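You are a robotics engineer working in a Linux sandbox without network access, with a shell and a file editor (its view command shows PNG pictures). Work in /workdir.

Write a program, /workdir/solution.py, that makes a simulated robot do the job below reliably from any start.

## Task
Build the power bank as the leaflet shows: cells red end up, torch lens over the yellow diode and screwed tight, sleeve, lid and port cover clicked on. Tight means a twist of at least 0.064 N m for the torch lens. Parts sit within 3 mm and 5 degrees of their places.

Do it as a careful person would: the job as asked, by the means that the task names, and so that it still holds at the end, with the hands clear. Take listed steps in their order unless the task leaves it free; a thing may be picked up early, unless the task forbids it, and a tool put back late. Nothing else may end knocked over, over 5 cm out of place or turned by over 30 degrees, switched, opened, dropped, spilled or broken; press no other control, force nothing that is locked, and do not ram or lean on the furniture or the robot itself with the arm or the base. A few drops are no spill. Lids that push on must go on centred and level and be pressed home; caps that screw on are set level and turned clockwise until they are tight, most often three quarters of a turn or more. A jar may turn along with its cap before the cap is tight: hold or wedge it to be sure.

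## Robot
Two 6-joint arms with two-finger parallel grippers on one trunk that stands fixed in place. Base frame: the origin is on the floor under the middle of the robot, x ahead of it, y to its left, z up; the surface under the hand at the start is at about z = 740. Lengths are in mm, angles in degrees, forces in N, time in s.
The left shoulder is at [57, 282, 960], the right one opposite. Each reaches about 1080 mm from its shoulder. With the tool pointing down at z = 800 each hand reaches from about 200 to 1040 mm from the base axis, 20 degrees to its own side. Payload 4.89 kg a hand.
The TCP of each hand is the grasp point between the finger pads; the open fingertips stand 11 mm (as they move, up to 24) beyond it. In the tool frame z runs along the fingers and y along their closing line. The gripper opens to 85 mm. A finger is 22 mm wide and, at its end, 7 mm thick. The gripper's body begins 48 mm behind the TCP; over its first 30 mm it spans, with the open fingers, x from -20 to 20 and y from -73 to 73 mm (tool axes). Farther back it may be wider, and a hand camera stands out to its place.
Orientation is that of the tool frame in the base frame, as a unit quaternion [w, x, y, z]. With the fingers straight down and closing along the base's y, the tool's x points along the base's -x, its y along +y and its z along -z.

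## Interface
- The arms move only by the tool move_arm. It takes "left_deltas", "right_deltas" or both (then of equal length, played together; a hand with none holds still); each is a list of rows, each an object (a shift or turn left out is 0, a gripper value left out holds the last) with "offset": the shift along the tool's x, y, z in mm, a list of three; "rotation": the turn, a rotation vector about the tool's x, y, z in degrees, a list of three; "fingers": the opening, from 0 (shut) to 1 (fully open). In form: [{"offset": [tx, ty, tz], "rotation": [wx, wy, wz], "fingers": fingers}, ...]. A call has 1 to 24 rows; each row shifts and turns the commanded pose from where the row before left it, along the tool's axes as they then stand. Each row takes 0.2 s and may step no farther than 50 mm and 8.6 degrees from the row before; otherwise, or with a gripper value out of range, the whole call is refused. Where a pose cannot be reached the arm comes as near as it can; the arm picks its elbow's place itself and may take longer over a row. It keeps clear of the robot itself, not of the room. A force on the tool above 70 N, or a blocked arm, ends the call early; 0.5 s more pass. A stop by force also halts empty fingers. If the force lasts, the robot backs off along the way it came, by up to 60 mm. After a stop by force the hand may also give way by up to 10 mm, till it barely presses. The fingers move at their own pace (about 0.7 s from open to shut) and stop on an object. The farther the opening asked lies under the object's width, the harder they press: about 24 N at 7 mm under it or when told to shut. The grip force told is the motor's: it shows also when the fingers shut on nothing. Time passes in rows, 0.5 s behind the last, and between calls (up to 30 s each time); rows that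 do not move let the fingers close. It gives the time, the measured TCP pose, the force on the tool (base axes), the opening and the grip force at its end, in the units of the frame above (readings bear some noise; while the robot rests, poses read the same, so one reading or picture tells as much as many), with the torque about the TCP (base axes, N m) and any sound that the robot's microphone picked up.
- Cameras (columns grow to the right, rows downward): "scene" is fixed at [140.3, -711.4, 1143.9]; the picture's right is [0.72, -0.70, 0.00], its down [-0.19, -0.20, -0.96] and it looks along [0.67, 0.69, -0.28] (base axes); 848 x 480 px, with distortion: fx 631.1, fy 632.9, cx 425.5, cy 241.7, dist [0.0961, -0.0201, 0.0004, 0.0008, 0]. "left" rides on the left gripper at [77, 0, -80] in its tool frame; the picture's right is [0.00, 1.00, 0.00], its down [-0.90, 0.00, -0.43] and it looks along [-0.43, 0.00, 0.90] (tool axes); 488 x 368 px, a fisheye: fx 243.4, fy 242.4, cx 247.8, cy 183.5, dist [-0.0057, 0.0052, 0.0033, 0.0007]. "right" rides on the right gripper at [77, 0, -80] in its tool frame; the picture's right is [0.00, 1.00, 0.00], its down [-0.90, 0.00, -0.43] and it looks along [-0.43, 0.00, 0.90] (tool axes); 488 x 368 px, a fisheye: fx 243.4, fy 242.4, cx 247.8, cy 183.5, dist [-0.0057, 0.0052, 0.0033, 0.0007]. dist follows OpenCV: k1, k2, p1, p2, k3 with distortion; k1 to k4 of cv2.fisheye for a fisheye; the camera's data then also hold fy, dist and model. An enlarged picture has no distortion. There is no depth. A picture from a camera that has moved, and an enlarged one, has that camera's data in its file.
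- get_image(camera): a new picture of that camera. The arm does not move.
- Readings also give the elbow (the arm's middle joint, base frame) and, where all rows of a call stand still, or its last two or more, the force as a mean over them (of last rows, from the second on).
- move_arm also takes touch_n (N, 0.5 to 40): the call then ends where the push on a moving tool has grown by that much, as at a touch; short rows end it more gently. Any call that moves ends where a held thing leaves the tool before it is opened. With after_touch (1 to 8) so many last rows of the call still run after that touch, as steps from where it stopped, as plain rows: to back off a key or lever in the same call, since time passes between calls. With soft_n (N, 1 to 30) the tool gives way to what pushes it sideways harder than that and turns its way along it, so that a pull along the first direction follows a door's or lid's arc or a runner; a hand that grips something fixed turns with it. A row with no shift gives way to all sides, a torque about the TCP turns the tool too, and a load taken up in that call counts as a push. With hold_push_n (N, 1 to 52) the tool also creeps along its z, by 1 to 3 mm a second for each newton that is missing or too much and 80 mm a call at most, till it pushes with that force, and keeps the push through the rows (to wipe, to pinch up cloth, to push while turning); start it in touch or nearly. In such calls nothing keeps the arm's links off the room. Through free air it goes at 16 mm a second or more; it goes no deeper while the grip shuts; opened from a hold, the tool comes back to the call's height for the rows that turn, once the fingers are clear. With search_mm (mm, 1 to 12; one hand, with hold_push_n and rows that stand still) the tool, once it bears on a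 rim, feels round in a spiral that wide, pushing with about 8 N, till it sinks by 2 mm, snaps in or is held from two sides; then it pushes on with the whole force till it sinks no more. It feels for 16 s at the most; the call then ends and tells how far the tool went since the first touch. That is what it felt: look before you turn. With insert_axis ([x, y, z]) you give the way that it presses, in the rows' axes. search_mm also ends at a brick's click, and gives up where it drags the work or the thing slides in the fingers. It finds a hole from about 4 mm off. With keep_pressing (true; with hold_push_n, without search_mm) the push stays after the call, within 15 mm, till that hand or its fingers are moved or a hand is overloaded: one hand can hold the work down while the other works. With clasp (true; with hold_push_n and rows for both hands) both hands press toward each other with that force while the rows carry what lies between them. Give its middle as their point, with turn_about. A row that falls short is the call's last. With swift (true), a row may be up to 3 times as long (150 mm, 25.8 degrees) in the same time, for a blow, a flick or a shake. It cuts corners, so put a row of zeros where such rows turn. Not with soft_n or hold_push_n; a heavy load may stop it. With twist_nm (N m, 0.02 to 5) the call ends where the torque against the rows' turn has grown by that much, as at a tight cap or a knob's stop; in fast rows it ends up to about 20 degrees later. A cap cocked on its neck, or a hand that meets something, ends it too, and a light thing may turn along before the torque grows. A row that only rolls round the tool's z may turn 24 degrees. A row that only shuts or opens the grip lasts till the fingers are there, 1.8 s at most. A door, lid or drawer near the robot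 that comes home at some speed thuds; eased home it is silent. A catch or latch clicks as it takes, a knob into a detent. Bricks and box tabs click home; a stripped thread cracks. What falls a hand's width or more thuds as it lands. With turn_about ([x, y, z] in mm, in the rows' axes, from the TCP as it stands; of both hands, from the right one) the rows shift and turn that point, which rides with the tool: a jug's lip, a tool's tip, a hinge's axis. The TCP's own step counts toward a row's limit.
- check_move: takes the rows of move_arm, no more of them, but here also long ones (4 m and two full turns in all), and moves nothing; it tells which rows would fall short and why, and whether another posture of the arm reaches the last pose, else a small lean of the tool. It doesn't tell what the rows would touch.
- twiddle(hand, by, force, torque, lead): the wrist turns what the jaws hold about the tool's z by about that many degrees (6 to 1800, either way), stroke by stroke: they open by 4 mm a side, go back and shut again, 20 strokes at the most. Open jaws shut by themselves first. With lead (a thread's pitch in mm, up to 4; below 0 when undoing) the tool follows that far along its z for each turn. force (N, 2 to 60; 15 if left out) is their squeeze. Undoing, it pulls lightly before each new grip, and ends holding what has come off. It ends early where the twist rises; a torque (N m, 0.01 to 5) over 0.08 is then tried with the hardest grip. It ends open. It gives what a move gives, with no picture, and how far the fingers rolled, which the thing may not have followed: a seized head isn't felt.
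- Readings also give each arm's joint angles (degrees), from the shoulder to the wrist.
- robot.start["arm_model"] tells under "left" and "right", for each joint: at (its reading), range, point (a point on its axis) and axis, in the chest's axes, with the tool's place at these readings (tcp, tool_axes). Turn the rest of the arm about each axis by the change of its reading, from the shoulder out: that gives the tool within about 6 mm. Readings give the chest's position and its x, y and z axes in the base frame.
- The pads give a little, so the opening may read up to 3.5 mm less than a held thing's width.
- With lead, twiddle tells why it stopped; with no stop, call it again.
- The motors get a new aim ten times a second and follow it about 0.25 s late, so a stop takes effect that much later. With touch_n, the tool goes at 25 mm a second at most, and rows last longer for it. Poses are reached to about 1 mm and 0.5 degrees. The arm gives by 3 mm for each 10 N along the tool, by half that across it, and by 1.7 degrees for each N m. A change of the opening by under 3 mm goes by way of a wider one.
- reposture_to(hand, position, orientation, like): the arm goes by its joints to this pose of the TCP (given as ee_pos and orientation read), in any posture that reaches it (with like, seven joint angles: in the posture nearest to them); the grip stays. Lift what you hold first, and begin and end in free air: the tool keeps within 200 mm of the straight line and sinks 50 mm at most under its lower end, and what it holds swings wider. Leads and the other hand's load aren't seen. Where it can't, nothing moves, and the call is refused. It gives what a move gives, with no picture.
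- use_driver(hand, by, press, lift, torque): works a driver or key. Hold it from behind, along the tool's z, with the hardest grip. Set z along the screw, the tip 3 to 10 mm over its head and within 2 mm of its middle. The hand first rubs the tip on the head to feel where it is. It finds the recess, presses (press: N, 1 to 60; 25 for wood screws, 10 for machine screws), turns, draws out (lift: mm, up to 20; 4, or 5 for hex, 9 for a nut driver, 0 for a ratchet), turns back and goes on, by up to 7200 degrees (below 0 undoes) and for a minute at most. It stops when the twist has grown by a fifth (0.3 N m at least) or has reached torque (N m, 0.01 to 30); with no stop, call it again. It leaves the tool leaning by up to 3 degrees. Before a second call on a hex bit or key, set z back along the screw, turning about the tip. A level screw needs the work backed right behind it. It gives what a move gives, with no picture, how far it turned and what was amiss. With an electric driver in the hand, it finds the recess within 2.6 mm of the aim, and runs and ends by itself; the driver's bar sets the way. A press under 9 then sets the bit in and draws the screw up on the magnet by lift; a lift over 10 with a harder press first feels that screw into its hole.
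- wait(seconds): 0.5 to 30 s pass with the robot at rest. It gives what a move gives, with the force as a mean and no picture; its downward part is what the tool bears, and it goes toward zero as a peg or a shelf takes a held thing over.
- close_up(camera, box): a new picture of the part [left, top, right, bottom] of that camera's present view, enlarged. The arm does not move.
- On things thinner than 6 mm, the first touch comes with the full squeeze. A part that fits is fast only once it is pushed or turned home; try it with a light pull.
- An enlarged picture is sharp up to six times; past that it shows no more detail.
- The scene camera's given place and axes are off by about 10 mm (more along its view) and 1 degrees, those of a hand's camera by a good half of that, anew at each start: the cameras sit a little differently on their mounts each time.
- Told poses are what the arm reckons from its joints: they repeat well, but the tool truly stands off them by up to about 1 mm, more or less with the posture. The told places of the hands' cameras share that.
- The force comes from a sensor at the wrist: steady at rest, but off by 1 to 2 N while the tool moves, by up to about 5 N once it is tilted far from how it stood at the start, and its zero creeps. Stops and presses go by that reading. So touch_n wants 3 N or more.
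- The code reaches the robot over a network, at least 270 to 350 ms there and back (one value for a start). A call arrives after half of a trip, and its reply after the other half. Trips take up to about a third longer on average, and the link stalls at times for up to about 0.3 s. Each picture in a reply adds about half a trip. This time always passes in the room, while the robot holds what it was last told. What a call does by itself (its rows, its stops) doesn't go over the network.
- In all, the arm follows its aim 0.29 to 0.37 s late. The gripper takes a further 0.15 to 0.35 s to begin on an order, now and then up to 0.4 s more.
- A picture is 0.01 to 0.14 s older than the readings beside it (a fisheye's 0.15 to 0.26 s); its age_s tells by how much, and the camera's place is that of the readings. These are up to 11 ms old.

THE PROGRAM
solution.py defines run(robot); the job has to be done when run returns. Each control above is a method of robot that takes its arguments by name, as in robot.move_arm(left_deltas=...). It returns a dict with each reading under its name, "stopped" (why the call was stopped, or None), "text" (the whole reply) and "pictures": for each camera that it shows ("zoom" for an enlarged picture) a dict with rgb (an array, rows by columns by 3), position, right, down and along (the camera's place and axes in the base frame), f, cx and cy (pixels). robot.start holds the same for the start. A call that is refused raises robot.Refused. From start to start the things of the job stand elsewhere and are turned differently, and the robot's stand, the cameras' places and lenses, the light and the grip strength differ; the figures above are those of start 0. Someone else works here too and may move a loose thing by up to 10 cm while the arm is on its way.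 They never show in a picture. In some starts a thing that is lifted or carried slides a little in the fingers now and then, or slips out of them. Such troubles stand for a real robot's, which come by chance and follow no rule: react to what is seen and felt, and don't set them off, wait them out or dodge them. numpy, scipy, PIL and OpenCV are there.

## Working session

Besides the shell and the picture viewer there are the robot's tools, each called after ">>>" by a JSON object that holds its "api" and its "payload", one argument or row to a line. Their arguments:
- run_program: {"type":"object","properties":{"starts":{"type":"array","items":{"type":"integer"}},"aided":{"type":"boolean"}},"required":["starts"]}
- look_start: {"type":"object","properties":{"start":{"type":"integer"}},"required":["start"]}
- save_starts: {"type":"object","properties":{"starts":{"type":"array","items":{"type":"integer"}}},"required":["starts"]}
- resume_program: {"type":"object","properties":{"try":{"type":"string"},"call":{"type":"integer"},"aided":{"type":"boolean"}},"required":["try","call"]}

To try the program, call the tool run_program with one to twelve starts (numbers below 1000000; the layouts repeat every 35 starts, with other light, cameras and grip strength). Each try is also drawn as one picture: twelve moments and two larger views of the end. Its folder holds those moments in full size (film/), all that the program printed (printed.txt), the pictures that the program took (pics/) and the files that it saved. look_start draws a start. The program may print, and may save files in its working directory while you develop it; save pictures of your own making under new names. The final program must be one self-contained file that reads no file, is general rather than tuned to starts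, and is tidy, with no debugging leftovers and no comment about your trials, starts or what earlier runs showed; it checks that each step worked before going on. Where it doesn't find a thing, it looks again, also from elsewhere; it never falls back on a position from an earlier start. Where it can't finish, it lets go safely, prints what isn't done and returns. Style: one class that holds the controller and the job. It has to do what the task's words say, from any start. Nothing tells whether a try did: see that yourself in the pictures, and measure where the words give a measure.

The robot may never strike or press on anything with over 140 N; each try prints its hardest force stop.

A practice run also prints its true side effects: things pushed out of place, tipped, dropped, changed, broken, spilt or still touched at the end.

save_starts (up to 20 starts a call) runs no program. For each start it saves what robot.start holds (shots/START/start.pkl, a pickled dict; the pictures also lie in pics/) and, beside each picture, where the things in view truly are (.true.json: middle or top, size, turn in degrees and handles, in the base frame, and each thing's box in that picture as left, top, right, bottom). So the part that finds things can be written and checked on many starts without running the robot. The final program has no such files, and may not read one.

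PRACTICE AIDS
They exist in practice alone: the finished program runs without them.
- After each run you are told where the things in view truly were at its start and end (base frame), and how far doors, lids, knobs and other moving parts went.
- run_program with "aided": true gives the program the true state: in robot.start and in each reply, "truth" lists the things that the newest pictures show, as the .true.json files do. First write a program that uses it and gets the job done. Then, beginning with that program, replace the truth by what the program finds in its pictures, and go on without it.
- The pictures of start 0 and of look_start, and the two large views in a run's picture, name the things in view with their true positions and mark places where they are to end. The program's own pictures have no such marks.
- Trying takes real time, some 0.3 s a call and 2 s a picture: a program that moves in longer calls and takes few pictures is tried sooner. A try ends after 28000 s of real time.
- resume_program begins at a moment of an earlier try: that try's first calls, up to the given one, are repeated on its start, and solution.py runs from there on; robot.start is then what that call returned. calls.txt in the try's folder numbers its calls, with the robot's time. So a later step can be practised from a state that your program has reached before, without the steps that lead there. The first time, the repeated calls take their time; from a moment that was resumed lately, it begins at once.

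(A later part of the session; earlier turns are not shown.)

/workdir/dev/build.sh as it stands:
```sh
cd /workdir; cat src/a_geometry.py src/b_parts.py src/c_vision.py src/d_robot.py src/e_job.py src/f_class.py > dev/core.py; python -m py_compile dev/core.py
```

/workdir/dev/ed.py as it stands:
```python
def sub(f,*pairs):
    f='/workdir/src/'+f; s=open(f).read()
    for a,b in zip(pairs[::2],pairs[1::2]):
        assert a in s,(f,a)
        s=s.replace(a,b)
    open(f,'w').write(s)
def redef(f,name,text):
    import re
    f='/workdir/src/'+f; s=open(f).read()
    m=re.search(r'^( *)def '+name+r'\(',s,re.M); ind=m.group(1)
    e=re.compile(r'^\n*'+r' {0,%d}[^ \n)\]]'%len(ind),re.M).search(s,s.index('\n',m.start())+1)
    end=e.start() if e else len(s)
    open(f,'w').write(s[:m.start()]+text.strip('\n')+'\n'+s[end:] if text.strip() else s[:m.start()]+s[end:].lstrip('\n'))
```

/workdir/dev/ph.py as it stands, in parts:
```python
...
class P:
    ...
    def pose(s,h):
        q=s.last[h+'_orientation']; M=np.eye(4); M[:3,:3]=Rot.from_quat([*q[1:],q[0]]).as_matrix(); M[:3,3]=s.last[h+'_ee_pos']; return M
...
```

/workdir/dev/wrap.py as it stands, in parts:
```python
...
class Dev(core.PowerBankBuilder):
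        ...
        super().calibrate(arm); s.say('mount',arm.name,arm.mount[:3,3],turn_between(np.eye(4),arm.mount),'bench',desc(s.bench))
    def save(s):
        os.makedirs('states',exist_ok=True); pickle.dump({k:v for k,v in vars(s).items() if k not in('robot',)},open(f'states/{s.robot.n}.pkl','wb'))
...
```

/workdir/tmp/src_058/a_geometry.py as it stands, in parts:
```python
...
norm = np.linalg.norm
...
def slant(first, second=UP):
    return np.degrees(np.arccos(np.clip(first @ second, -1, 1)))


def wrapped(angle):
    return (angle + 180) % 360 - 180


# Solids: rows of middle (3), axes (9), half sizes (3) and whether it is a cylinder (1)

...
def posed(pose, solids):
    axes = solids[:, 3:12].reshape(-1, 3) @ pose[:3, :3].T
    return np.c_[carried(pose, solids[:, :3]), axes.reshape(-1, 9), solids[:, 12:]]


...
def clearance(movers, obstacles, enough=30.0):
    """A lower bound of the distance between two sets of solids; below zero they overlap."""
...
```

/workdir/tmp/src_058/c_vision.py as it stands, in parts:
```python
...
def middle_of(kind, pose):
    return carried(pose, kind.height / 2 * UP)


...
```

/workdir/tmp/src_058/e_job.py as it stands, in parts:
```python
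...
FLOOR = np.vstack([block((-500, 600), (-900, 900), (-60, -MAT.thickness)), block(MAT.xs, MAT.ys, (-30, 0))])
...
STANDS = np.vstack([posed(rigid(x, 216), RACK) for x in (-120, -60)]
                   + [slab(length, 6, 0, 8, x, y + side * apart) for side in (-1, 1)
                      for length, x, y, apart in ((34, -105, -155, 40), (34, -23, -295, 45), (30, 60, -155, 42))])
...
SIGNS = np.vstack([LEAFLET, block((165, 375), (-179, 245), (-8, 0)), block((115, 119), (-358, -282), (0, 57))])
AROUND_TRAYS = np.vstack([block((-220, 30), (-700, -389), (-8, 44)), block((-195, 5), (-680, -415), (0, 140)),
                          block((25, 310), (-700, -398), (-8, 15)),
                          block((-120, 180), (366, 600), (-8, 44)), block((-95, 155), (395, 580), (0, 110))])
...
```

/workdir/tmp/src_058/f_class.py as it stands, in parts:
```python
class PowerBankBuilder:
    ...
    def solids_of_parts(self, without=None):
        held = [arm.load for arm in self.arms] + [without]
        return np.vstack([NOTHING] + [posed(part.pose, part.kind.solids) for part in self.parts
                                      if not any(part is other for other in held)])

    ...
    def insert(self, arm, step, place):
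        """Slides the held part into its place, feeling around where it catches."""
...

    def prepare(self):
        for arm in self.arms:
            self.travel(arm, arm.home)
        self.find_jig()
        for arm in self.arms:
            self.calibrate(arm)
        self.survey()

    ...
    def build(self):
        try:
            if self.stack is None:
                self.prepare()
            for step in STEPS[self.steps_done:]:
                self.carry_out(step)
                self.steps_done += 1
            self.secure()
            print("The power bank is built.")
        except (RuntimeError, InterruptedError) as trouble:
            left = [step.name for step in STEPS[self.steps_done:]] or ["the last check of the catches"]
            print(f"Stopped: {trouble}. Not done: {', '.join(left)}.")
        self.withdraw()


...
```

```bash
cd /workdir; grep -n "STEP 11" -A 400 runs/058_start104/log.txt | grep -v "travel n\|pic#" | cut -c1-260 | head -70; echo; grep -n "TROUBLE" -B9 -A2 runs/058_start111/log.txt | cut -c1-300
```

```text
576:    ===== STEP 11 cell at call 353 real 1566
577-    attempt at call 353
578-    plan aside0 cell [882.98 137.37 757.  ] yaw -91.6 tilt 90.0 0.6s None
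579-    plan aside90 cell [882.98 137.37 757.  ] yaw -91.6 tilt 90.0 2.7s left cost 31.6 grasp [-10.5  -6.   32.5] tilt 90 open 81.0 rolls 11 -23
583-    glance True moved [0.26 0.09 0.  ] [ 0.05  0.   -0.  ] sc 0.97 | mid [882.3 105.  757. ] true [882.0, 104.0, 757.0] 178.0 90
584-    TROUBLE the cell needs another grasp
585-    attempt at call 356
586-    plan aside0 cell [883.27 137.46 757.  ] yaw -91.7 tilt 90.0 0.5s None
587-    plan aside90 cell [883.27 137.46 757.  ] yaw -91.7 tilt 90.0 2.5s left cost 34.1 grasp [-11.86  -8.44  32.5 ] tilt 90 open 81.0 rolls 11 7
590-    glance True moved [-0.14  0.16  0.  ] [ 0.1 -0.  -0. ] sc 0.93 | mid [882.2 105.1 757. ] true [882.0, 104.0, 757.0] 178.0 90
591-359 t1066/1597 l rearrange>pick>lower n16 at [873.9, 104.7, 769.9] F [-0.7, -0.5, 0.3] Tz 0.01 w 81.6  
592-    lowered True off [ 0.14 -0.69  1.04] [-0.23 -0.03  0.1 ] slack 85
593-360 t1069/1601 l rearrange>pick>grip n1 at [874.0, 104.7, 770.2] F [-0.4, -0.2, 0.2] Tz 0.01 w 64.8  
594-    DROPPED cell row 7
596-    TROUBLE the cell left the fingers
597-    SEARCH cell 6 [-85. 190.   0.]
600-    candidates ['[833.  31. 824.] tilt 6 sc 0.95', '[853. 144. 797.] tilt 63 sc 0.73', '[854.  65. 775.] tilt 40 sc 0.59']
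611-    INSPECT cell pics 120 from [833.16  30.95 823.66] -> False [845.44  16.35 779.01] yaw -1.0 tilt 10.4 sc 0.16 vis 1.00 (0, 50) False | mid [833.2  30.9 823.7] true [854.0, -3.0, 786.0] -25.0 0 9s
623-    INSPECT cell pics 125 from [853.15 143.69 796.56] -> False [886.06 136.08 750.4 ] yaw -91.3 tilt 34.1 sc 0.19 vis 0.92 (10, 180) False | mid [853.1 143.7 796.6] true [885.0, 139.0, 757.0] -3.0 90 9s
635-    INSPECT cell pics 130 from [853.96  65.32 774.91] -> False [823.18  91.79 763.72] yaw -83.3 tilt 31.0 sc 0.06 vis 1.00 (0, 50) False | mid [854.   65.3 774.9] true [854.0, -3.0, 786.0] -25.0 0 7s
638-    candidates ['[885. 140. 757.] tilt 88 sc 0.89', '[893. 136. 741.] tilt 95 sc 0.81', '[740. 112. 802.] tilt 9 sc 0.56']
649-    INSPECT cell pics 136 from [885.49 139.76 757.03] -> False [883.65 114.52 759.03] yaw 77.8 tilt 68.3 sc 0.36 vis 0.99 (10, 180) False | mid [885.5 139.8 757. ] true [885.0, 139.0, 757.0] -3.0 90 9s
661-    INSPECT cell pics 141 from [892.91 136.21 740.78] -> False [884.24 113.76 758.1 ] yaw 148.9 tilt 72.9 sc 0.34 vis 0.96 (10, 180) False | mid [892.9 136.2 740.8] true [885.0, 139.0, 757.0] -3.0 90 7s
673-    INSPECT cell pics 146 from [740.47 111.86 802.15] -> False [737.72 111.77 764.59] yaw 0.3 tilt 4.7 sc 0.15 vis 1.00 (0, 50) False | mid [740.5 111.9 802.2] true [885.0, 139.0, 757.0] -3.0 90 6s
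676-    candidates ['[881. 138. 763.] tilt 87 sc 0.96', '[739.  94. 803.] tilt 35 sc 0.59', '[873. 142. 776.] tilt 79 sc 0.66']
688-    INSPECT cell pics 152 from [738.81  94.33 803.2 ] -> False [737.57 126.84 762.89] yaw 31.7 tilt 10.3 sc 0.12 vis 1.00 (0, 50) False | mid [738.8  94.3 803.2] true [854.0, -3.0, 786.0] -25.0 0 6s
700-    INSPECT cell pics 157 from [873.04 142.1  775.57] -> False [877.8  111.58 771.1 ] yaw 105.6 tilt 77.1 sc 0.21 vis 1.00 (10, 180) False | mid [873.  142.1 775.6] true [885.0, 139.0, 757.0] -3.0 90 7s
703-    candidates ['[798. 105. 799.] tilt 4 sc 0.62', '[754.  75. 800.] tilt 3 sc 0.59', '[798.  77. 800.] tilt 4 sc 0.53']
715-    INSPECT cell pics 163 from [797.63 105.26 798.52] -> False [829.55  91.56 779.26] yaw 174.5 tilt 48.0 sc 0.14 vis 1.00 (0, 50) False | mid [797.6 105.3 798.5] true [885.0, 139.0, 757.0] -3.0 90 6s
727-    INSPECT cell pics 168 from [754.39  75.15 800.33] -> False [752.65  72.27 770.88] yaw -0.0 tilt 2.5 sc 0.05 vis 1.00 (0, 50) False | mid [754.4  75.2 800.3] true [854.0, -3.0, 786.0] -25.0 0 7s
739-    INSPECT cell pics 173 from [797.91  77.35 799.64] -> False [785.98  95.87 756.92] yaw -0.1 tilt 4.7 sc 0.14 vis 1.00 (0, 50) False | mid [797.9  77.3 799.6] true [854.0, -3.0, 786.0] -25.0 0 7s
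743-    candidates ['[845.  21. 802.] tilt 5 sc 1.00', '[882. 143. 765.] tilt 101 sc 0.81', '[886. 138. 755.] tilt 96 sc 0.79']
754-    INSPECT cell pics 179 from [844.58  20.88 802.46] -> False [882.21  28.69 759.44] yaw -146.4 tilt 26.6 sc 0.10 vis 1.00 (0, 50) False | mid [844.6  20.9 802.5] true [854.0, -3.0, 786.0] -25.0 0 6s
758-    candidates ['[884. 146. 771.] tilt 100 sc 0.78', '[885. 138. 757.] tilt 99 sc 0.78', '[881. 156. 793.] tilt 111 sc 0.64']
769-    INSPECT cell pics 185 from [881.43 156.22 792.77] -> False [882.33 195.18 797.27] yaw 97.2 tilt 91.4 sc 0.13 vis 0.88 (10, 180) False | mid [881.4 156.2 792.8] true [885.0, 139.0, 757.0] -3.0 90 6s
770-    SEARCH END missing 1
771-    SEARCH cell 15 [-90 200   0]
774-    candidates ['[853.  15. 805.] tilt 3 sc 0.79', '[841.  76. 789.] tilt 40 sc 0.59', '[879. 146. 765.] tilt 83 sc 0.63']
785-    INSPECT cell pics 191 from [853.05  15.29 805.21] -> False [829.36  -8.79 771.46] yaw -0.6 tilt 5.7 sc 0.11 vis 1.00 (0, 50) False | mid [853.   15.3 805.2] true [854.0, -3.0, 786.0] -25.0 0 6s
797-    INSPECT cell pics 196 from [840.52  76.23 789.39] -> False [824.91 -10.6  750.65] yaw 5.4 tilt 15.5 sc 0.15 vis 0.42 (0, 50) False | mid [840.5  76.2 789.4] true [854.0, -3.0, 786.0] -25.0 0 5s
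809-    INSPECT cell pics 201 from [878.79 146.25 765.18] -> False [884.82 113.25 756.92] yaw 93.4 tilt 73.2 sc 0.36 vis 0.96 (10, 180) False | mid [878.8 146.3 765.2] true [885.0, 139.0, 757.0] -3.0 90 7s
812-    candidates ['[886. 138. 753.] tilt 93 sc 0.91', '[811. 140. 800.] tilt 7 sc 0.62', '[811. 112. 800.] tilt 3 sc 0.62']
823-    INSPECT cell pics 207 from [886.08 138.31 753.2 ] -> False [888.07 169.48 754.04] yaw -82.1 tilt 58.9 sc 0.33 vis 0.99 (10, 180) False | mid [886.1 138.3 753.2] true [885.0, 139.0, 757.0] -3.0 90 8s
835-    INSPECT cell pics 212 from [810.85 139.61 800.04] -> False None False | mid [810.8 139.6 800. ] true [885.0, 139.0, 757.0] -3.0 90 6s
847-    INSPECT cell pics 217 from [810.95 111.56 799.61] -> False [813.2  112.36 763.69] yaw 0.1 tilt 6.3 sc 0.13 vis 1.00 (0, 50) False | mid [811.  111.6 799.6] true [885.0, 139.0, 757.0] -3.0 90 7s
850-    candidates ['[694. 253. 794.] tilt 5 sc 0.30', '[646.  10. 775.] tilt 4 sc 0.12', '[439. 175. 788.] tilt 5 sc 0.06']
853-    candidates ['[783. 357. 839.] tilt 19 sc 0.41', '[762. 398. 866.] tilt 11 sc 0.41', '[856. 344. 846.] tilt 50 sc 0.55']
864-    INSPECT cell pics 224 from [855.58 343.89 846.46] -> False [869.69 343.6  813.47] yaw 0.1 tilt 3.1 sc 0.14 vis 1.00 (0, 50) False | mid [855.6 343.9 846.5] true [885.0, 139.0, 757.0] -3.0 90 6s
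867-    candidates ['[962. 320. 854.] tilt 51 sc 0.44', '[912. 217. 826.] tilt 7 sc 0.41', '[910. 314. 864.] tilt 31 sc 0.38']
870-    candidates ['[725. 424. 792.] tilt 6 sc 0.38', '[720. 371. 821.] tilt 55 sc 0.31', '[735. 424. 773.] tilt 93 sc 0.29']
874-    candidates ['[878. 132. 767.] tilt 87 sc 0.81', '[822. -53. 839.] tilt 47 sc 0.56', '[834. -17. 823.] tilt 40 sc 0.56']
885-    INSPECT cell pics 232 from [821.84 -53.16 838.74] -> False [845.3  -80.29 825.27] yaw 99.2 tilt 20.5 sc 0.19 vis 1.00 (0, 50) False | mid [821.8 -53.2 838.7] true [854.0, -46.0, 786.0] -143.0 0 7s
897-    INSPECT cell pics 237 from [833.68 -16.71 822.54] -> False [839.19 -12.54 790.21] yaw -0.8 tilt 5.7 sc 0.15 vis 1.00 (0, 50) False | mid [833.7 -16.7 822.5] true [854.0, -24.0, 786.0] -105.0 0 5s
900-    candidates ['[1056.  -87.  848.] tilt 8 sc 0.44', '[ 899. -155.  794.] tilt 17 sc 0.28', '[849. -94. 814.] tilt 170 sc 0.26']
903-    candidates ['[ 654. -172.  794.] tilt 45 sc 0.21', '[ 658. -169.  785.] tilt 39 sc 0.19', '[ 613. -166.  778.] tilt 45 sc 0.02']
906-    candidates ['[ 857. -209.  798.] tilt 4 sc 0.44', '[ 807. -364.  804.] tilt 46 sc 0.41', '[ 887. -215.  799.] tilt 50 sc 0.42']
909-    candidates ['[ 851. -376.  785.] tilt 28 sc 0.38', '[ 845. -351.  806.] tilt 1 sc 0.34', '[ 907. -224.  789.] tilt 43 sc 0.36']
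912-    candidates ['[ 615. -206.  804.] tilt 7 sc 0.25', '[ 659. -197.  791.] tilt 54 sc 0.25', '[ 665. -191.  785.] tilt 54 sc 0.25']
915-    candidates ['[ 808. -376.  774.] tilt 48 sc 0.50', '[ 780. -387.  799.] tilt 17 sc 0.41', '[ 786. -354.  792.] tilt 17 sc 0.41']
918-    candidates ['[ 945. -384.  780.] tilt 57 sc 0.47', '[ 860. -319.  801.] tilt 48 sc 0.44', '[ 847. -334.  811.] tilt 5 sc 0.38']
921-    candidates ['[ 611. -551.  771.] tilt 98 sc 0.60', '[ 620. -549.  759.] tilt 88 sc 0.59', '[ 661. -457.  846.] tilt 49 sc 0.67']
932-    INSPECT cell pics 250 from [ 611.25 -550.77  771.19] -> False [ 619.78 -537.77  748.63] yaw 66.9 tilt 93.1 sc 0.22 vis 0.91 (10, 180) False | mid [ 611.3 -550.8  771.2] true [875.0, -89.0, 786.0] 142.0 0 6s
944-    INSPECT cell pics 255 from [ 619.71 -548.79  758.8 ] -> False [ 619.69 -564.91  750.6 ] yaw 102.3 tilt 71.8 sc 0.16 vis 1.00 (10, 180) False | mid [ 619.7 -548.8  758.8] true [875.0, -89.0, 786.0] 142.0 0 6s
956-    INSPECT cell pics 260 from [ 661.48 -457.2   845.6 ] -> False [ 620.75 -472.81  784.55] yaw 10.0 tilt 82.7 sc 0.36 vis 0.40 (10, 180) False | mid [ 661.5 -457.2  845.6] true [875.0, -89.0, 786.0] 142.0 0 5s
957-    SEARCH END missing 1

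214-145 t521/979 l fit>pick>lower n21 at [568.1, 187.5, 765.9] F [-0.1, -0.7, 0.9] Tz 0.02 w 59.2  
215-    lowered True off [ 0.82  0.36 -0.85] [-0.16 -0.18  0.07] slack 399
216-146 t523/980 l fit>pick>lower n6 at [568.2, 187.6, 761.0] F [0.1, -1.4, 0.8] Tz 0.02 w 59.2  
217-    lowered True off [ 0.92  0.46 -0.75] [-0.07 -0.25  0.14] slack 400
218-147 t525/983 l fit>pick>grip n1 at [567.5, 188.1, 764.1] F [-1.6, -1.5, 8.6] Tz 0.02 w 42.8  
219-148 t531/988 l fit>travel n24 at [769.0, 32.8, 851.8] F [0.0, -1.5, 0.0] Tz 0.0 w 42.8  
220-149 t535/993 l fit>travel n13 at [863.4, -40.3, 795.8] F [-0.2, -1.3, 0.6] Tz 0.0 w 42.8  
221-150 pic#55 left insert>measure_hold>look
222-    measure minus plate None  | mid [863.5 -46.5 773.1] true [864.0, -68.0, 773.0] -90.0 0
223:    TROUBLE the minus plate was not seen in the fingers
224-151 t542/1001 l empty_hands>put_aside>travel n24 at [617.9, -252.1, 792.6] F [-0.5, -1.1, 0.1] Tz 0.04 w 42.8  
225-152 t544/1003 l empty_hands>put_aside>travel n7 at [561.5, -300.3, 792.6] F [0.2, -1.5, 0.1] Tz 0.02 w 42.8  
--
422-269 pic#88 left pick>glance>look
423-    detect cell ['[744.18 212.1  747.99] yaw -0.0 tilt 0.0 sc 1.00'] | mid [744.2 212.1 780.5] true [745.0, 213.0, 780.0] -43.0 0
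424-270 t869/1403 l fit>pick>lower n9 at [744.3, 211.4, 821.2] F [-0.6, -0.9, 1.2] Tz 0.01 w 34.4  
425-    lowered True off [ 0.11 -0.71 -0.19] [ 0.23 -0.34 -0.24] slack 206
426-271 t871/1405 l fit>pick>grip n1 at [744.4, 211.5, 821.2] F [0.3, -0.7, 0.8] Tz 0.01 w 18.3  
427-272 t877/1412 l fit>travel n24 at [845.1, -22.3, 905.8] F [-0.4, -0.2, 0.0] Tz 0.0 w 18.0  
428-273 t878/1413 l fit>travel n2 at [845.1, -22.2, 905.9] F [-0.5, 0.3, -0.1] Tz 0.0 w 18.0  
429-274 pic#89 left insert>measure_hold>look
430-    measure cell None  | mid [845.3 -22.2 865. ] true [845.0, -21.0, 855.0] -24.0 1
431:    TROUBLE the cell was not seen in the fingers
432-275 t885/1422 l empty_hands>put_aside>travel n24 at [658.5, 182.0, 840.9] F [0.2, -0.7, 0.2] Tz -0.01 w 18.0  
433-276 t887/1425 l empty_hands>put_aside>travel n5 at [628.7, 214.0, 840.9] F [0.2, -1.2, 0.0] Tz 0.01 w 18.0  
--
665-418 t1311/1998 l inspect>visit>travel n11 at [910.5, 245.7, 911.1] F [-0.4, -1.2, 1.0] Tz 0.0 w 85.2  
666-419 pic#129 left inspect>visit>look
667-420 t1314/2001 l inspect>visit>travel n11 at [905.7, 240.1, 911.1] F [-0.7, -0.8, 0.2] Tz 0.0 w 85.2  
668-421 pic#130 left inspect>visit>look
669-422 t1318/2006 l inspect>visit>travel n12 at [907.3, 232.4, 911.0] F [-0.5, -1.3, 0.9] Tz 0.0 w 85.2  
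670-423 pic#131 left inspect>visit>look
671-424 t1322/2009 l inspect>visit>travel n11 at [916.1, 277.7, 921.3] F [-0.9, -1.5, 0.3] Tz -0.01 w 85.2  
672-425 pic#132 left inspect>visit>look
673-    INSPECT sleeve pics 128 from [914.59 238.47 784.86] -> False [906.05 221.74 748.58] yaw 87.8 tilt 0.2 sc 0.38 vis 1.00 (0, 50) False | mid [914.6 238.5 784.9] true [858.0, 226.0, 785.0] -92.0 0 28s
674:    TROUBLE the sleeve was not where it had been seen
675-    SEARCH sleeve 3 [ 51. 285.   0.]
676-426 t1355/2074 l overlook>visit>travel n17 at [860.4, 249.9, 973.6] F [-0.4, -1.0, 0.7] Tz -0.01 w 85.2  
--
694-439 pic#139 left fit>sight_stack>look
695-    measure circuit board [864.26 -45.7  821.84] yaw -90.2 tilt 0.2 d [-1.03  0.2  -1.16] [-0.03 -0.17 -0.06] sc 0.89 | mid [864.3 -45.7 822.6] true [865.0, -45.0, 826.0] -90.0 0
696-440 t1443/2272 l fit>pick>travel n12 at [857.3, 230.9, 852.9] F [-0.5, -1.5, 0.2] Tz 0.03 w 68.5  
697-441 pic#140 left pick>glance>look
698-    glance True moved [0.33 0.42 0.  ] [ 0.    0.   -0.02] sc 1.0 | mid [857.3 225.4 785. ] true [858.0, 226.0, 785.0] -92.0 0
699-442 t1446/2275 l fit>pick>lower n7 at [857.7, 231.2, 824.6] F [-0.8, -1.8, 0.0] Tz 0.05 w 68.5  
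700-    lowered True off [ 0.13  0.1  -0.22] [ 0.24  0.34 -0.05] slack 112
701-443 t1449/2279 l fit>pick>grip n1 at [857.7, 231.3, 824.9] F [-0.9, -0.8, 0.5] Tz 0.05 w 51.5  
702-444 t1455/2294 l fit>travel n24 at [863.0, -11.4, 920.5] F [-0.6, -0.6, -0.1] Tz 0.04 w 1.2 stopped in row 24 (left hand): the held thing left the tool; the commanded pose is now the measured one 
703:    TROUBLE the sleeve left the fingers
704-    SEARCH sleeve 6 [-1. 35.  0.]
705-445 t1456/2296 l visit>travel>travel n24 at [863.0, -11.4, 920.9] F [-0.8, -1.1, -0.2] Tz 0.06 w 0.0 stopped in row 1 (left hand): the held thing left the tool; the commanded pose is now the measured one 
```

```bash
cd /workdir; python dev/tv.py 58/104 5 380 136-140 201-205; cd dev; export OMP_NUM_THREADS=1; python iv.py 58/104:136 given
```

```text
58/104 136 cell mid [885.55 139.82 757.73] yaw -94 tilt 89 sc 0.94 vis 0.76 (10, 180) | was None 0s
```

View /workdir/tmp/a.png

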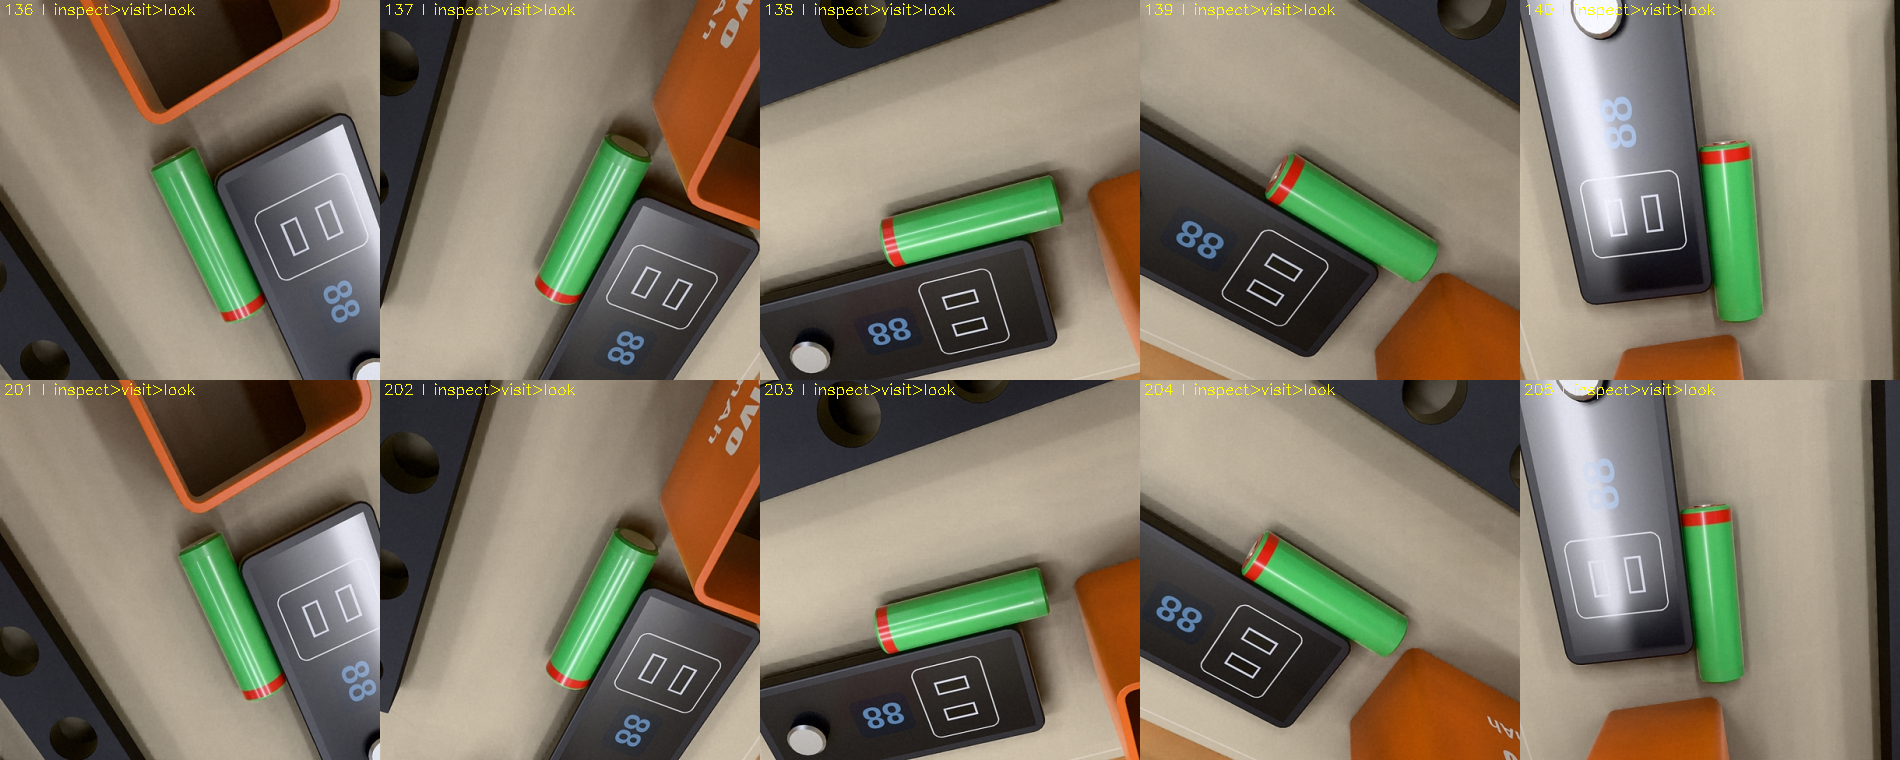

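```bash
cd /workdir; cat > tmp/e4.py <<'E'
import sys; sys.path.insert(0,'/workdir/dev')
from ed import *
redef('f_class.py','likeliest','''
    def likeliest(self, part, fits, count, play):
        """The best fits that differ from each other and in which a part rests on something, within that play.

        A fit may reach farther into other parts, which it may have nudged, and into the room around the trays.
        """
        kind, chosen = part.kind, []
        supports = [posed(self.bench, solids) for solids in (FLOOR, np.vstack([STANDS, SIGNS]), AROUND_TRAYS)]
        supports, deepest = supports + [self.solids_of_parts(part)], (play, min(play, 7), 25, 13)
        for fit in sorted(fits, key=lambda fit: -fit.merit):
            middle = middle_of(kind, fit.pose)
            gaps = np.array([clearance(posed(fit.pose, kind.solids), support) for support in supports])
            new = all(norm(middle - middle_of(kind, other.pose)) > 6 or slant(fit.pose[:3, 2], other.pose[:3, 2]) > 15
                      for other in chosen)
            if len(chosen) < count and new and gaps.min() < play and (-gaps < deepest).all():
                chosen.append(fit)
        return chosen
''')
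E
python tmp/e4.py; sh dev/build.sh; grep -n "DROPPED" -B3 -A4 runs/058_start106/log.txt | tail -12 | cut -c1-250; grep -n "thud" runs/058_start10*/log.txt | cut -c1-250 | tail -5; cd dev;  export OMP_NUM_THREADS=1; python iv.py 58/104:136,141,201,120,130,146 & python iv.py 58/104:163,168,179,191,232,237,250; wait
```

```text
398-    TROUBLE the cell left the fingers
399-    SEARCH cell 6 [-33. 108.   0.]
400-242 t726/1290 l overlook>visit>travel n9 at [782.0, 86.7, 973.6] F [0.7, -0.1, -0.4] Tz 0.0 w 85.1  
--
462-279 t829/1439 l rearrange>pick>lower n16 at [875.8, 83.4, 766.4] F [0.5, -0.1, 0.5] Tz 0.03 w 81.2  
463-    lowered True off [-0.65 -0.03 -1.1 ] [ 0.   -0.11  0.1 ] slack 42
464-280 t832/1442 l rearrange>pick>grip n1 at [875.8, 83.5, 766.8] F [0.7, -0.1, 0.6] Tz 0.03 w 64.9  
465:    DROPPED cell row 14
466-282 t838/1452 l rearrange>put_aside>travel n24 at [691.2, 181.1, 799.8] F [1.0, 0.1, -0.2] Tz 0.0 w 0.0 test drop {'heard': 'thud, thud'}
467-    TROUBLE the cell left the fingers
468-    SEARCH cell 6 [-174.  226.    0.]
469-283 t843/1457 l overlook>visit>travel n12 at [638.8, 200.4, 974.2] F [0.4, -0.2, -0.5] Tz 0.0 w 84.7  
runs/058_start106/log.txt:466:282 t838/1452 l rearrange>put_aside>travel n24 at [691.2, 181.1, 799.8] F [1.0, 0.1, -0.2] Tz 0.0 w 0.0 test drop {'heard': 'thud, thud'}
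58/104 163 cell mid [806.17  85.48 801.  ] yaw 175 tilt 48 sc 0.14 vis 1.00 (0, 50) | was None 7s
58/104 120 cell mid [844.08   5.02 825.25] yaw 0 tilt 7 sc 0.13 vis 1.00 (0, 50) | was None 11s
58/104 168 cell mid [753.11  73.62 803.35] yaw -0 tilt 3 sc 0.05 vis 1.00 (0, 50) | was None 8s
58/104 130 cell mid [888.21  97.86 782.55] yaw -7 tilt 6 sc 0.07 vis 0.69 (0, 50) | was None 8s
58/104 179 cell mid [848.2    8.91 785.14] yaw 0 tilt 8 sc 0.12 vis 1.00 (0, 50) | was None 7s
58/104 136 cell mid [885.55 139.82 757.73] yaw -94 tilt 89 sc 0.94 vis 0.76 (10, 180) | was None 7s
58/104 191 cell mid [831.75  -6.59 803.8 ] yaw -1 tilt 6 sc 0.11 vis 1.00 (0, 50) | was None 7s
58/104 141 cell mid [885.55 139.83 757.59] yaw -6 tilt 90 sc 0.91 vis 0.75 (10, 180) | was None 8s
58/104 232 cell mid [848.63 -63.15 830.22] yaw 79 tilt 42 sc 0.25 vis 1.00 (0, 50) | was None 11s
58/104 146 cell mid [740.25 112.63 796.98] yaw 0 tilt 5 sc 0.15 vis 1.00 (0, 50) | was None 9s
58/104 237 cell mid [852.47 -47.22 844.82] yaw -143 tilt 175 sc 0.23 vis 0.85 (10, 180) | was None 10s
58/104 201 cell mid [885.49 139.99 757.76] yaw -177 tilt 90 sc 0.93 vis 0.80 (10, 180) | was None 8s
58/104 250 cell mid [ 622.28 -570.13  746.86] yaw 67 tilt 93 sc 0.22 vis 0.91 (10, 180) | was None 10s
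```

```bash
cd /workdir; cat > tmp/e5.py <<'E'
import sys; sys.path.insert(0,'/workdir/dev')
from ed import *
sub('f_class.py','''            if self.stack is None:
                self.prepare()
''','''            self.prepare()
''')
s=open('/workdir/dev/wrap.py').read()
if 'def prepare' not in s:
    s=s.replace("    def save(s):","    def prepare(s):\n        if s.stack is None: super().prepare()\n    def save(s):")
    open('/workdir/dev/wrap.py','w').write(s)
E
python tmp/e5.py; sh dev/build.sh; python -m pyflakes dev/core.py 2>&1 | head; awk 'length>130{print FILENAME": "FNR": "length}' dev/core.py | wc -l;  awk 'length>120' dev/core.py | wc -l; python - <<'E'
import ast,re
s=open('/workdir/dev/core.py').read(); t=ast.parse(s)
names=[n.name for n in ast.walk(t) if isinstance(n,ast.FunctionDef)]+[x.id for n in t.body if isinstance(n,ast.Assign) for tt in n.targets for x in ast.walk(tt) if isinstance(x,ast.Name)]
print([n for n in names if len(re.findall(r'\b'+n+r'\b',s))<2])
print([n.name for n in t.body if isinstance(n,ast.ClassDef)], len(s.split('\n')))
E
cp dev/core.py solution.py; rm -rf tmp/src_059; cp -r src tmp/src_059
```

```text
python3.13: No module named pyflakes
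6
36
['wrapped', 'run', '__init__']
['PowerBankBuilder'] 1605
```

```bash
cd /workdir; grep -n "wrapped" dev/*.py | grep -v core.py | head -3; python - <<'E'
import sys; sys.path.insert(0,'/workdir/dev')
from ed import *
sub('a_geometry.py','''def wrapped(angle):
    return (angle + 180) % 360 - 180


''','')
E
sh dev/build.sh; awk 'length>125{print FNR": "$0}' dev/core.py
```

```text
207:     return np.vstack([line(a * UP, b * UP, colour, face=0 * UP, radius=radius, **style) for a, b in ((low, high), (high, low))])
313:          all_round=[box_silhouette(116, 51.6, 5.3, 13.5, -BRIGHT, 4, (110.5, 46.5, 0)), printed_frame(27.9, 35, 14, x=-25.9)]),
321:          all_round=[box_silhouette(33.8, 25.8, 0, 4, RED, 3, spacing=2), box_silhouette(24, 12, 4, 14, RED, spacing=2, weight=0.3)]),
652:          *[step("cell", deep_holder(BORES[count:]), 6, 12, x, y, ledge=67, falls=True) for count, (x, y) in enumerate(BORES)],
766:             middle = grip.base @ rigid(z=tip + sag + 11 * np.sin(np.radians(abs(tilt))), yaw=yaw) @ rigid(shift) @ FINGERS_DOWN
946:         view = make_view(reply["pictures"]["zoom"], arm.mount, posed(tool, np.vstack([finger_solids(self.opening(arm)), PALM])))
1027:             gaps = [carried(view.camera @ nudge(change[6:]) @ inv(view.camera) @ pose, corners) - true for view, pose in sightings]
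1146:             self.search(kind, [(x, y, turn) for turn in (0, 60, -60) for x, y, _ in carried(inv(self.bench), self.last_seen)])
1168:                 ranked.append((rolling / 60 + max(15 - slack, 0) / 5 + norm(tool[:3, 3] - arm.base) / 100 + 8 * failures, tool))
1201:                         best = Record(cost=cost + place_cost + pick_cost, part=part, arm=arm, grasp=grasp, pick=pick, place=place)
1211:         return [np.array([spot @ rigid(yaw=yaw) @ resting(kind, turn) for turn in turns for spot in spots[:3] for yaw in range(0, 360, 30)])
1220:             way = np.vstack([posed(rigid(*share * shift[:2], 2) @ part.pose, kind.solids) for share in np.linspace(0.1, 1, 10)])
1222:             room = max(clearance(posed(end, slab(30, width + 28, 2, 40, x * length)), self.obstacles(part)) for x in (-0.35, 0, 0.35))
1235:             obstacles = np.vstack([posed(rigid(*-share * stroke - climb), self.things(part)) for share in np.linspace(0, 1, 5)])
1243:                          @ rigid(11 * np.sign(tilt), z=-finger_length(0)) for yaw in (90, -90) for tilt in (0, 8, -8, 16, -16, 24, -24)]
1456:             pose = self.measure(view, kind, place, [2, 2, 2, 2, 2, 2] if kind.period else [2, 2, 0.5, 0.1, 0.1, 1], grown(self.obstacles(part), -1))
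1514:         pushing = not plan and self.pushes < 4 and next(filter(None, (self.plan_pushing(part, place) for part in parts)), None)
```

```bash
cd /workdir/src; awk 'length>120{print FILENAME":"FNR": "$0}' *.py
```

```text
b_parts.py:23:     return np.c_[carried(pose, rows[:, :3]), (rows[:, 3:12].reshape(-1, 3) @ pose[:3, :3].T).reshape(-1, 9), rows[:, 12:]]
b_parts.py:51:     """The edges of a box against what is behind it, from whichever side it is seen; a skirt is a smaller rim below it."""
b_parts.py:58:         creases += [(middle, along * (rim - 3), pair, 0) for middle, rim, pair in zip(middles, rims, zip(faces, faces[1:]))]
b_parts.py:68:     return np.vstack([line(a * UP, b * UP, colour, face=0 * UP, radius=radius, **style) for a, b in ((low, high), (high, low))])
b_parts.py:174:          all_round=[box_silhouette(116, 51.6, 5.3, 13.5, -BRIGHT, 4, (110.5, 46.5, 0)), printed_frame(27.9, 35, 14, x=-25.9)]),
b_parts.py:182:          all_round=[box_silhouette(33.8, 25.8, 0, 4, RED, 3, spacing=2), box_silhouette(24, 12, 4, 14, RED, spacing=2, weight=0.3)]),
c_vision.py:106:     return Record(pose=pose, mount=mount, score=agreeing / max(visible, least * facing, 1), visible=visible / max(facing, 1),
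e_job.py:11:     return Record(width=width, top=top, tips=tips, span=span, fitting=fitting, base=base, scrapes=scrapes, settles=settles)
e_job.py:45:          *[step("cell", deep_holder(BORES[count:]), 6, 12, x, y, ledge=67, falls=True) for count, (x, y) in enumerate(BORES)],
e_job.py:159:             middle = grip.base @ rigid(z=tip + sag + 11 * np.sin(np.radians(abs(tilt))), yaw=yaw) @ rigid(shift) @ FINGERS_DOWN
f_class.py:22:         arm.camera = inv(arm.aim) @ frame(picture["position"], np.array([picture[k] for k in ("right", "down", "along")]).T)
f_class.py:173:         view = make_view(reply["pictures"]["zoom"], arm.mount, posed(tool, np.vstack([finger_solids(self.opening(arm)), PALM])))
f_class.py:243:                 pose = self.measure(view, jig.kind, shifted(jig.pose, depth * sight), [10, 10, 10, 2, 2, 3], NOTHING, 30)
f_class.py:254:             gaps = [carried(view.camera @ nudge(change[6:]) @ inv(view.camera) @ pose, corners) - true for view, pose in sightings]
f_class.py:288:                 if self.missing(kind.name) and clearance(posed(fit.pose, kind.solids), taken) > -0.8 * min(kind.height, 6):
f_class.py:333:         starts = self.likeliest(part, [fit for view in views for fit in glimpses(view, kind, [ground], 25, others)], 16, 20)
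f_class.py:334:         fits = [fit_freely(views, kind, start.model, start.pose, others, (8, 6, 4, 3, 2, 1.5, 1, 1)) for start in starts]
f_class.py:361:             fits = glimpses(view, kind, [shifted(view.middle, height * UP) for height in (0, 25, 70)], 160, self.things())
f_class.py:373:             self.search(kind, [(x, y, turn) for turn in (0, 60, -60) for x, y, _ in carried(inv(self.bench), self.last_seen)])
f_class.py:395:                 ranked.append((rolling / 60 + max(15 - slack, 0) / 5 + norm(tool[:3, 3] - arm.base) / 100 + 8 * failures, tool))
f_class.py:406:         return self.easiest(arm, poses @ grasp.tool, hand_solids(grasp.opening, grasp.width), obstacles, like, 20, spare)
f_class.py:423:                     and clearance(hand_solids(grasp.width + 2, grasp.width + 2), posed(grasp.hold, part.kind.solids)) > 0):
f_class.py:428:                         best = Record(cost=cost + place_cost + pick_cost, part=part, arm=arm, grasp=grasp, pick=pick, place=place)
f_class.py:432:         """Lists of places on the table with room for the fingers; those in which the part ends nearer to upright first."""
f_class.py:438:         return [np.array([spot @ rigid(yaw=yaw) @ resting(kind, turn) for turn in turns for spot in spots[:3] for yaw in range(0, 360, 30)])
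f_class.py:442:         """Level shifts that bring a part, without meeting anything, to where the fingers have room; the shortest first."""
f_class.py:447:             way = np.vstack([posed(rigid(*share * shift[:2], 2) @ part.pose, kind.solids) for share in np.linspace(0.1, 1, 10)])
f_class.py:449:             room = max(clearance(posed(end, slab(30, width + 28, 2, 40, x * length)), self.obstacles(part)) for x in (-0.35, 0, 0.35))
f_class.py:454:         """How the shut fingers can push a flat part by its edge into its place, if that is near, or else into the open."""
f_class.py:462:             obstacles = np.vstack([posed(rigid(*-share * stroke - climb), self.things(part)) for share in np.linspace(0, 1, 5)])
f_class.py:470:                          @ rigid(11 * np.sign(tilt), z=-finger_length(0)) for yaw in (90, -90) for tilt in (0, 8, -8, 16, -16, 24, -24)]
f_class.py:611:         """Presses until the catch takes, giving way sideways; tells whether it bears a light pull, or was heard to take."""
f_class.py:683:             pose = self.measure(view, kind, place, [2, 2, 2, 2, 2, 2] if kind.period else [2, 2, 0.5, 0.1, 0.1, 1], grown(self.obstacles(part), -1))
f_class.py:741:         pushing = not plan and self.pushes < 4 and next(filter(None, (self.plan_pushing(part, place) for part in parts)), None)
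f_class.py:745:         around = sorted((clearance(posed(part.pose, part.kind.solids), posed(other.pose, other.kind.solids), 90), number)
f_class.py:762:         on_stack = [part for part in loose if clearance(posed(part.pose, kind.solids), posed(self.stack, OVER_THE_JIG)) < 0]
```

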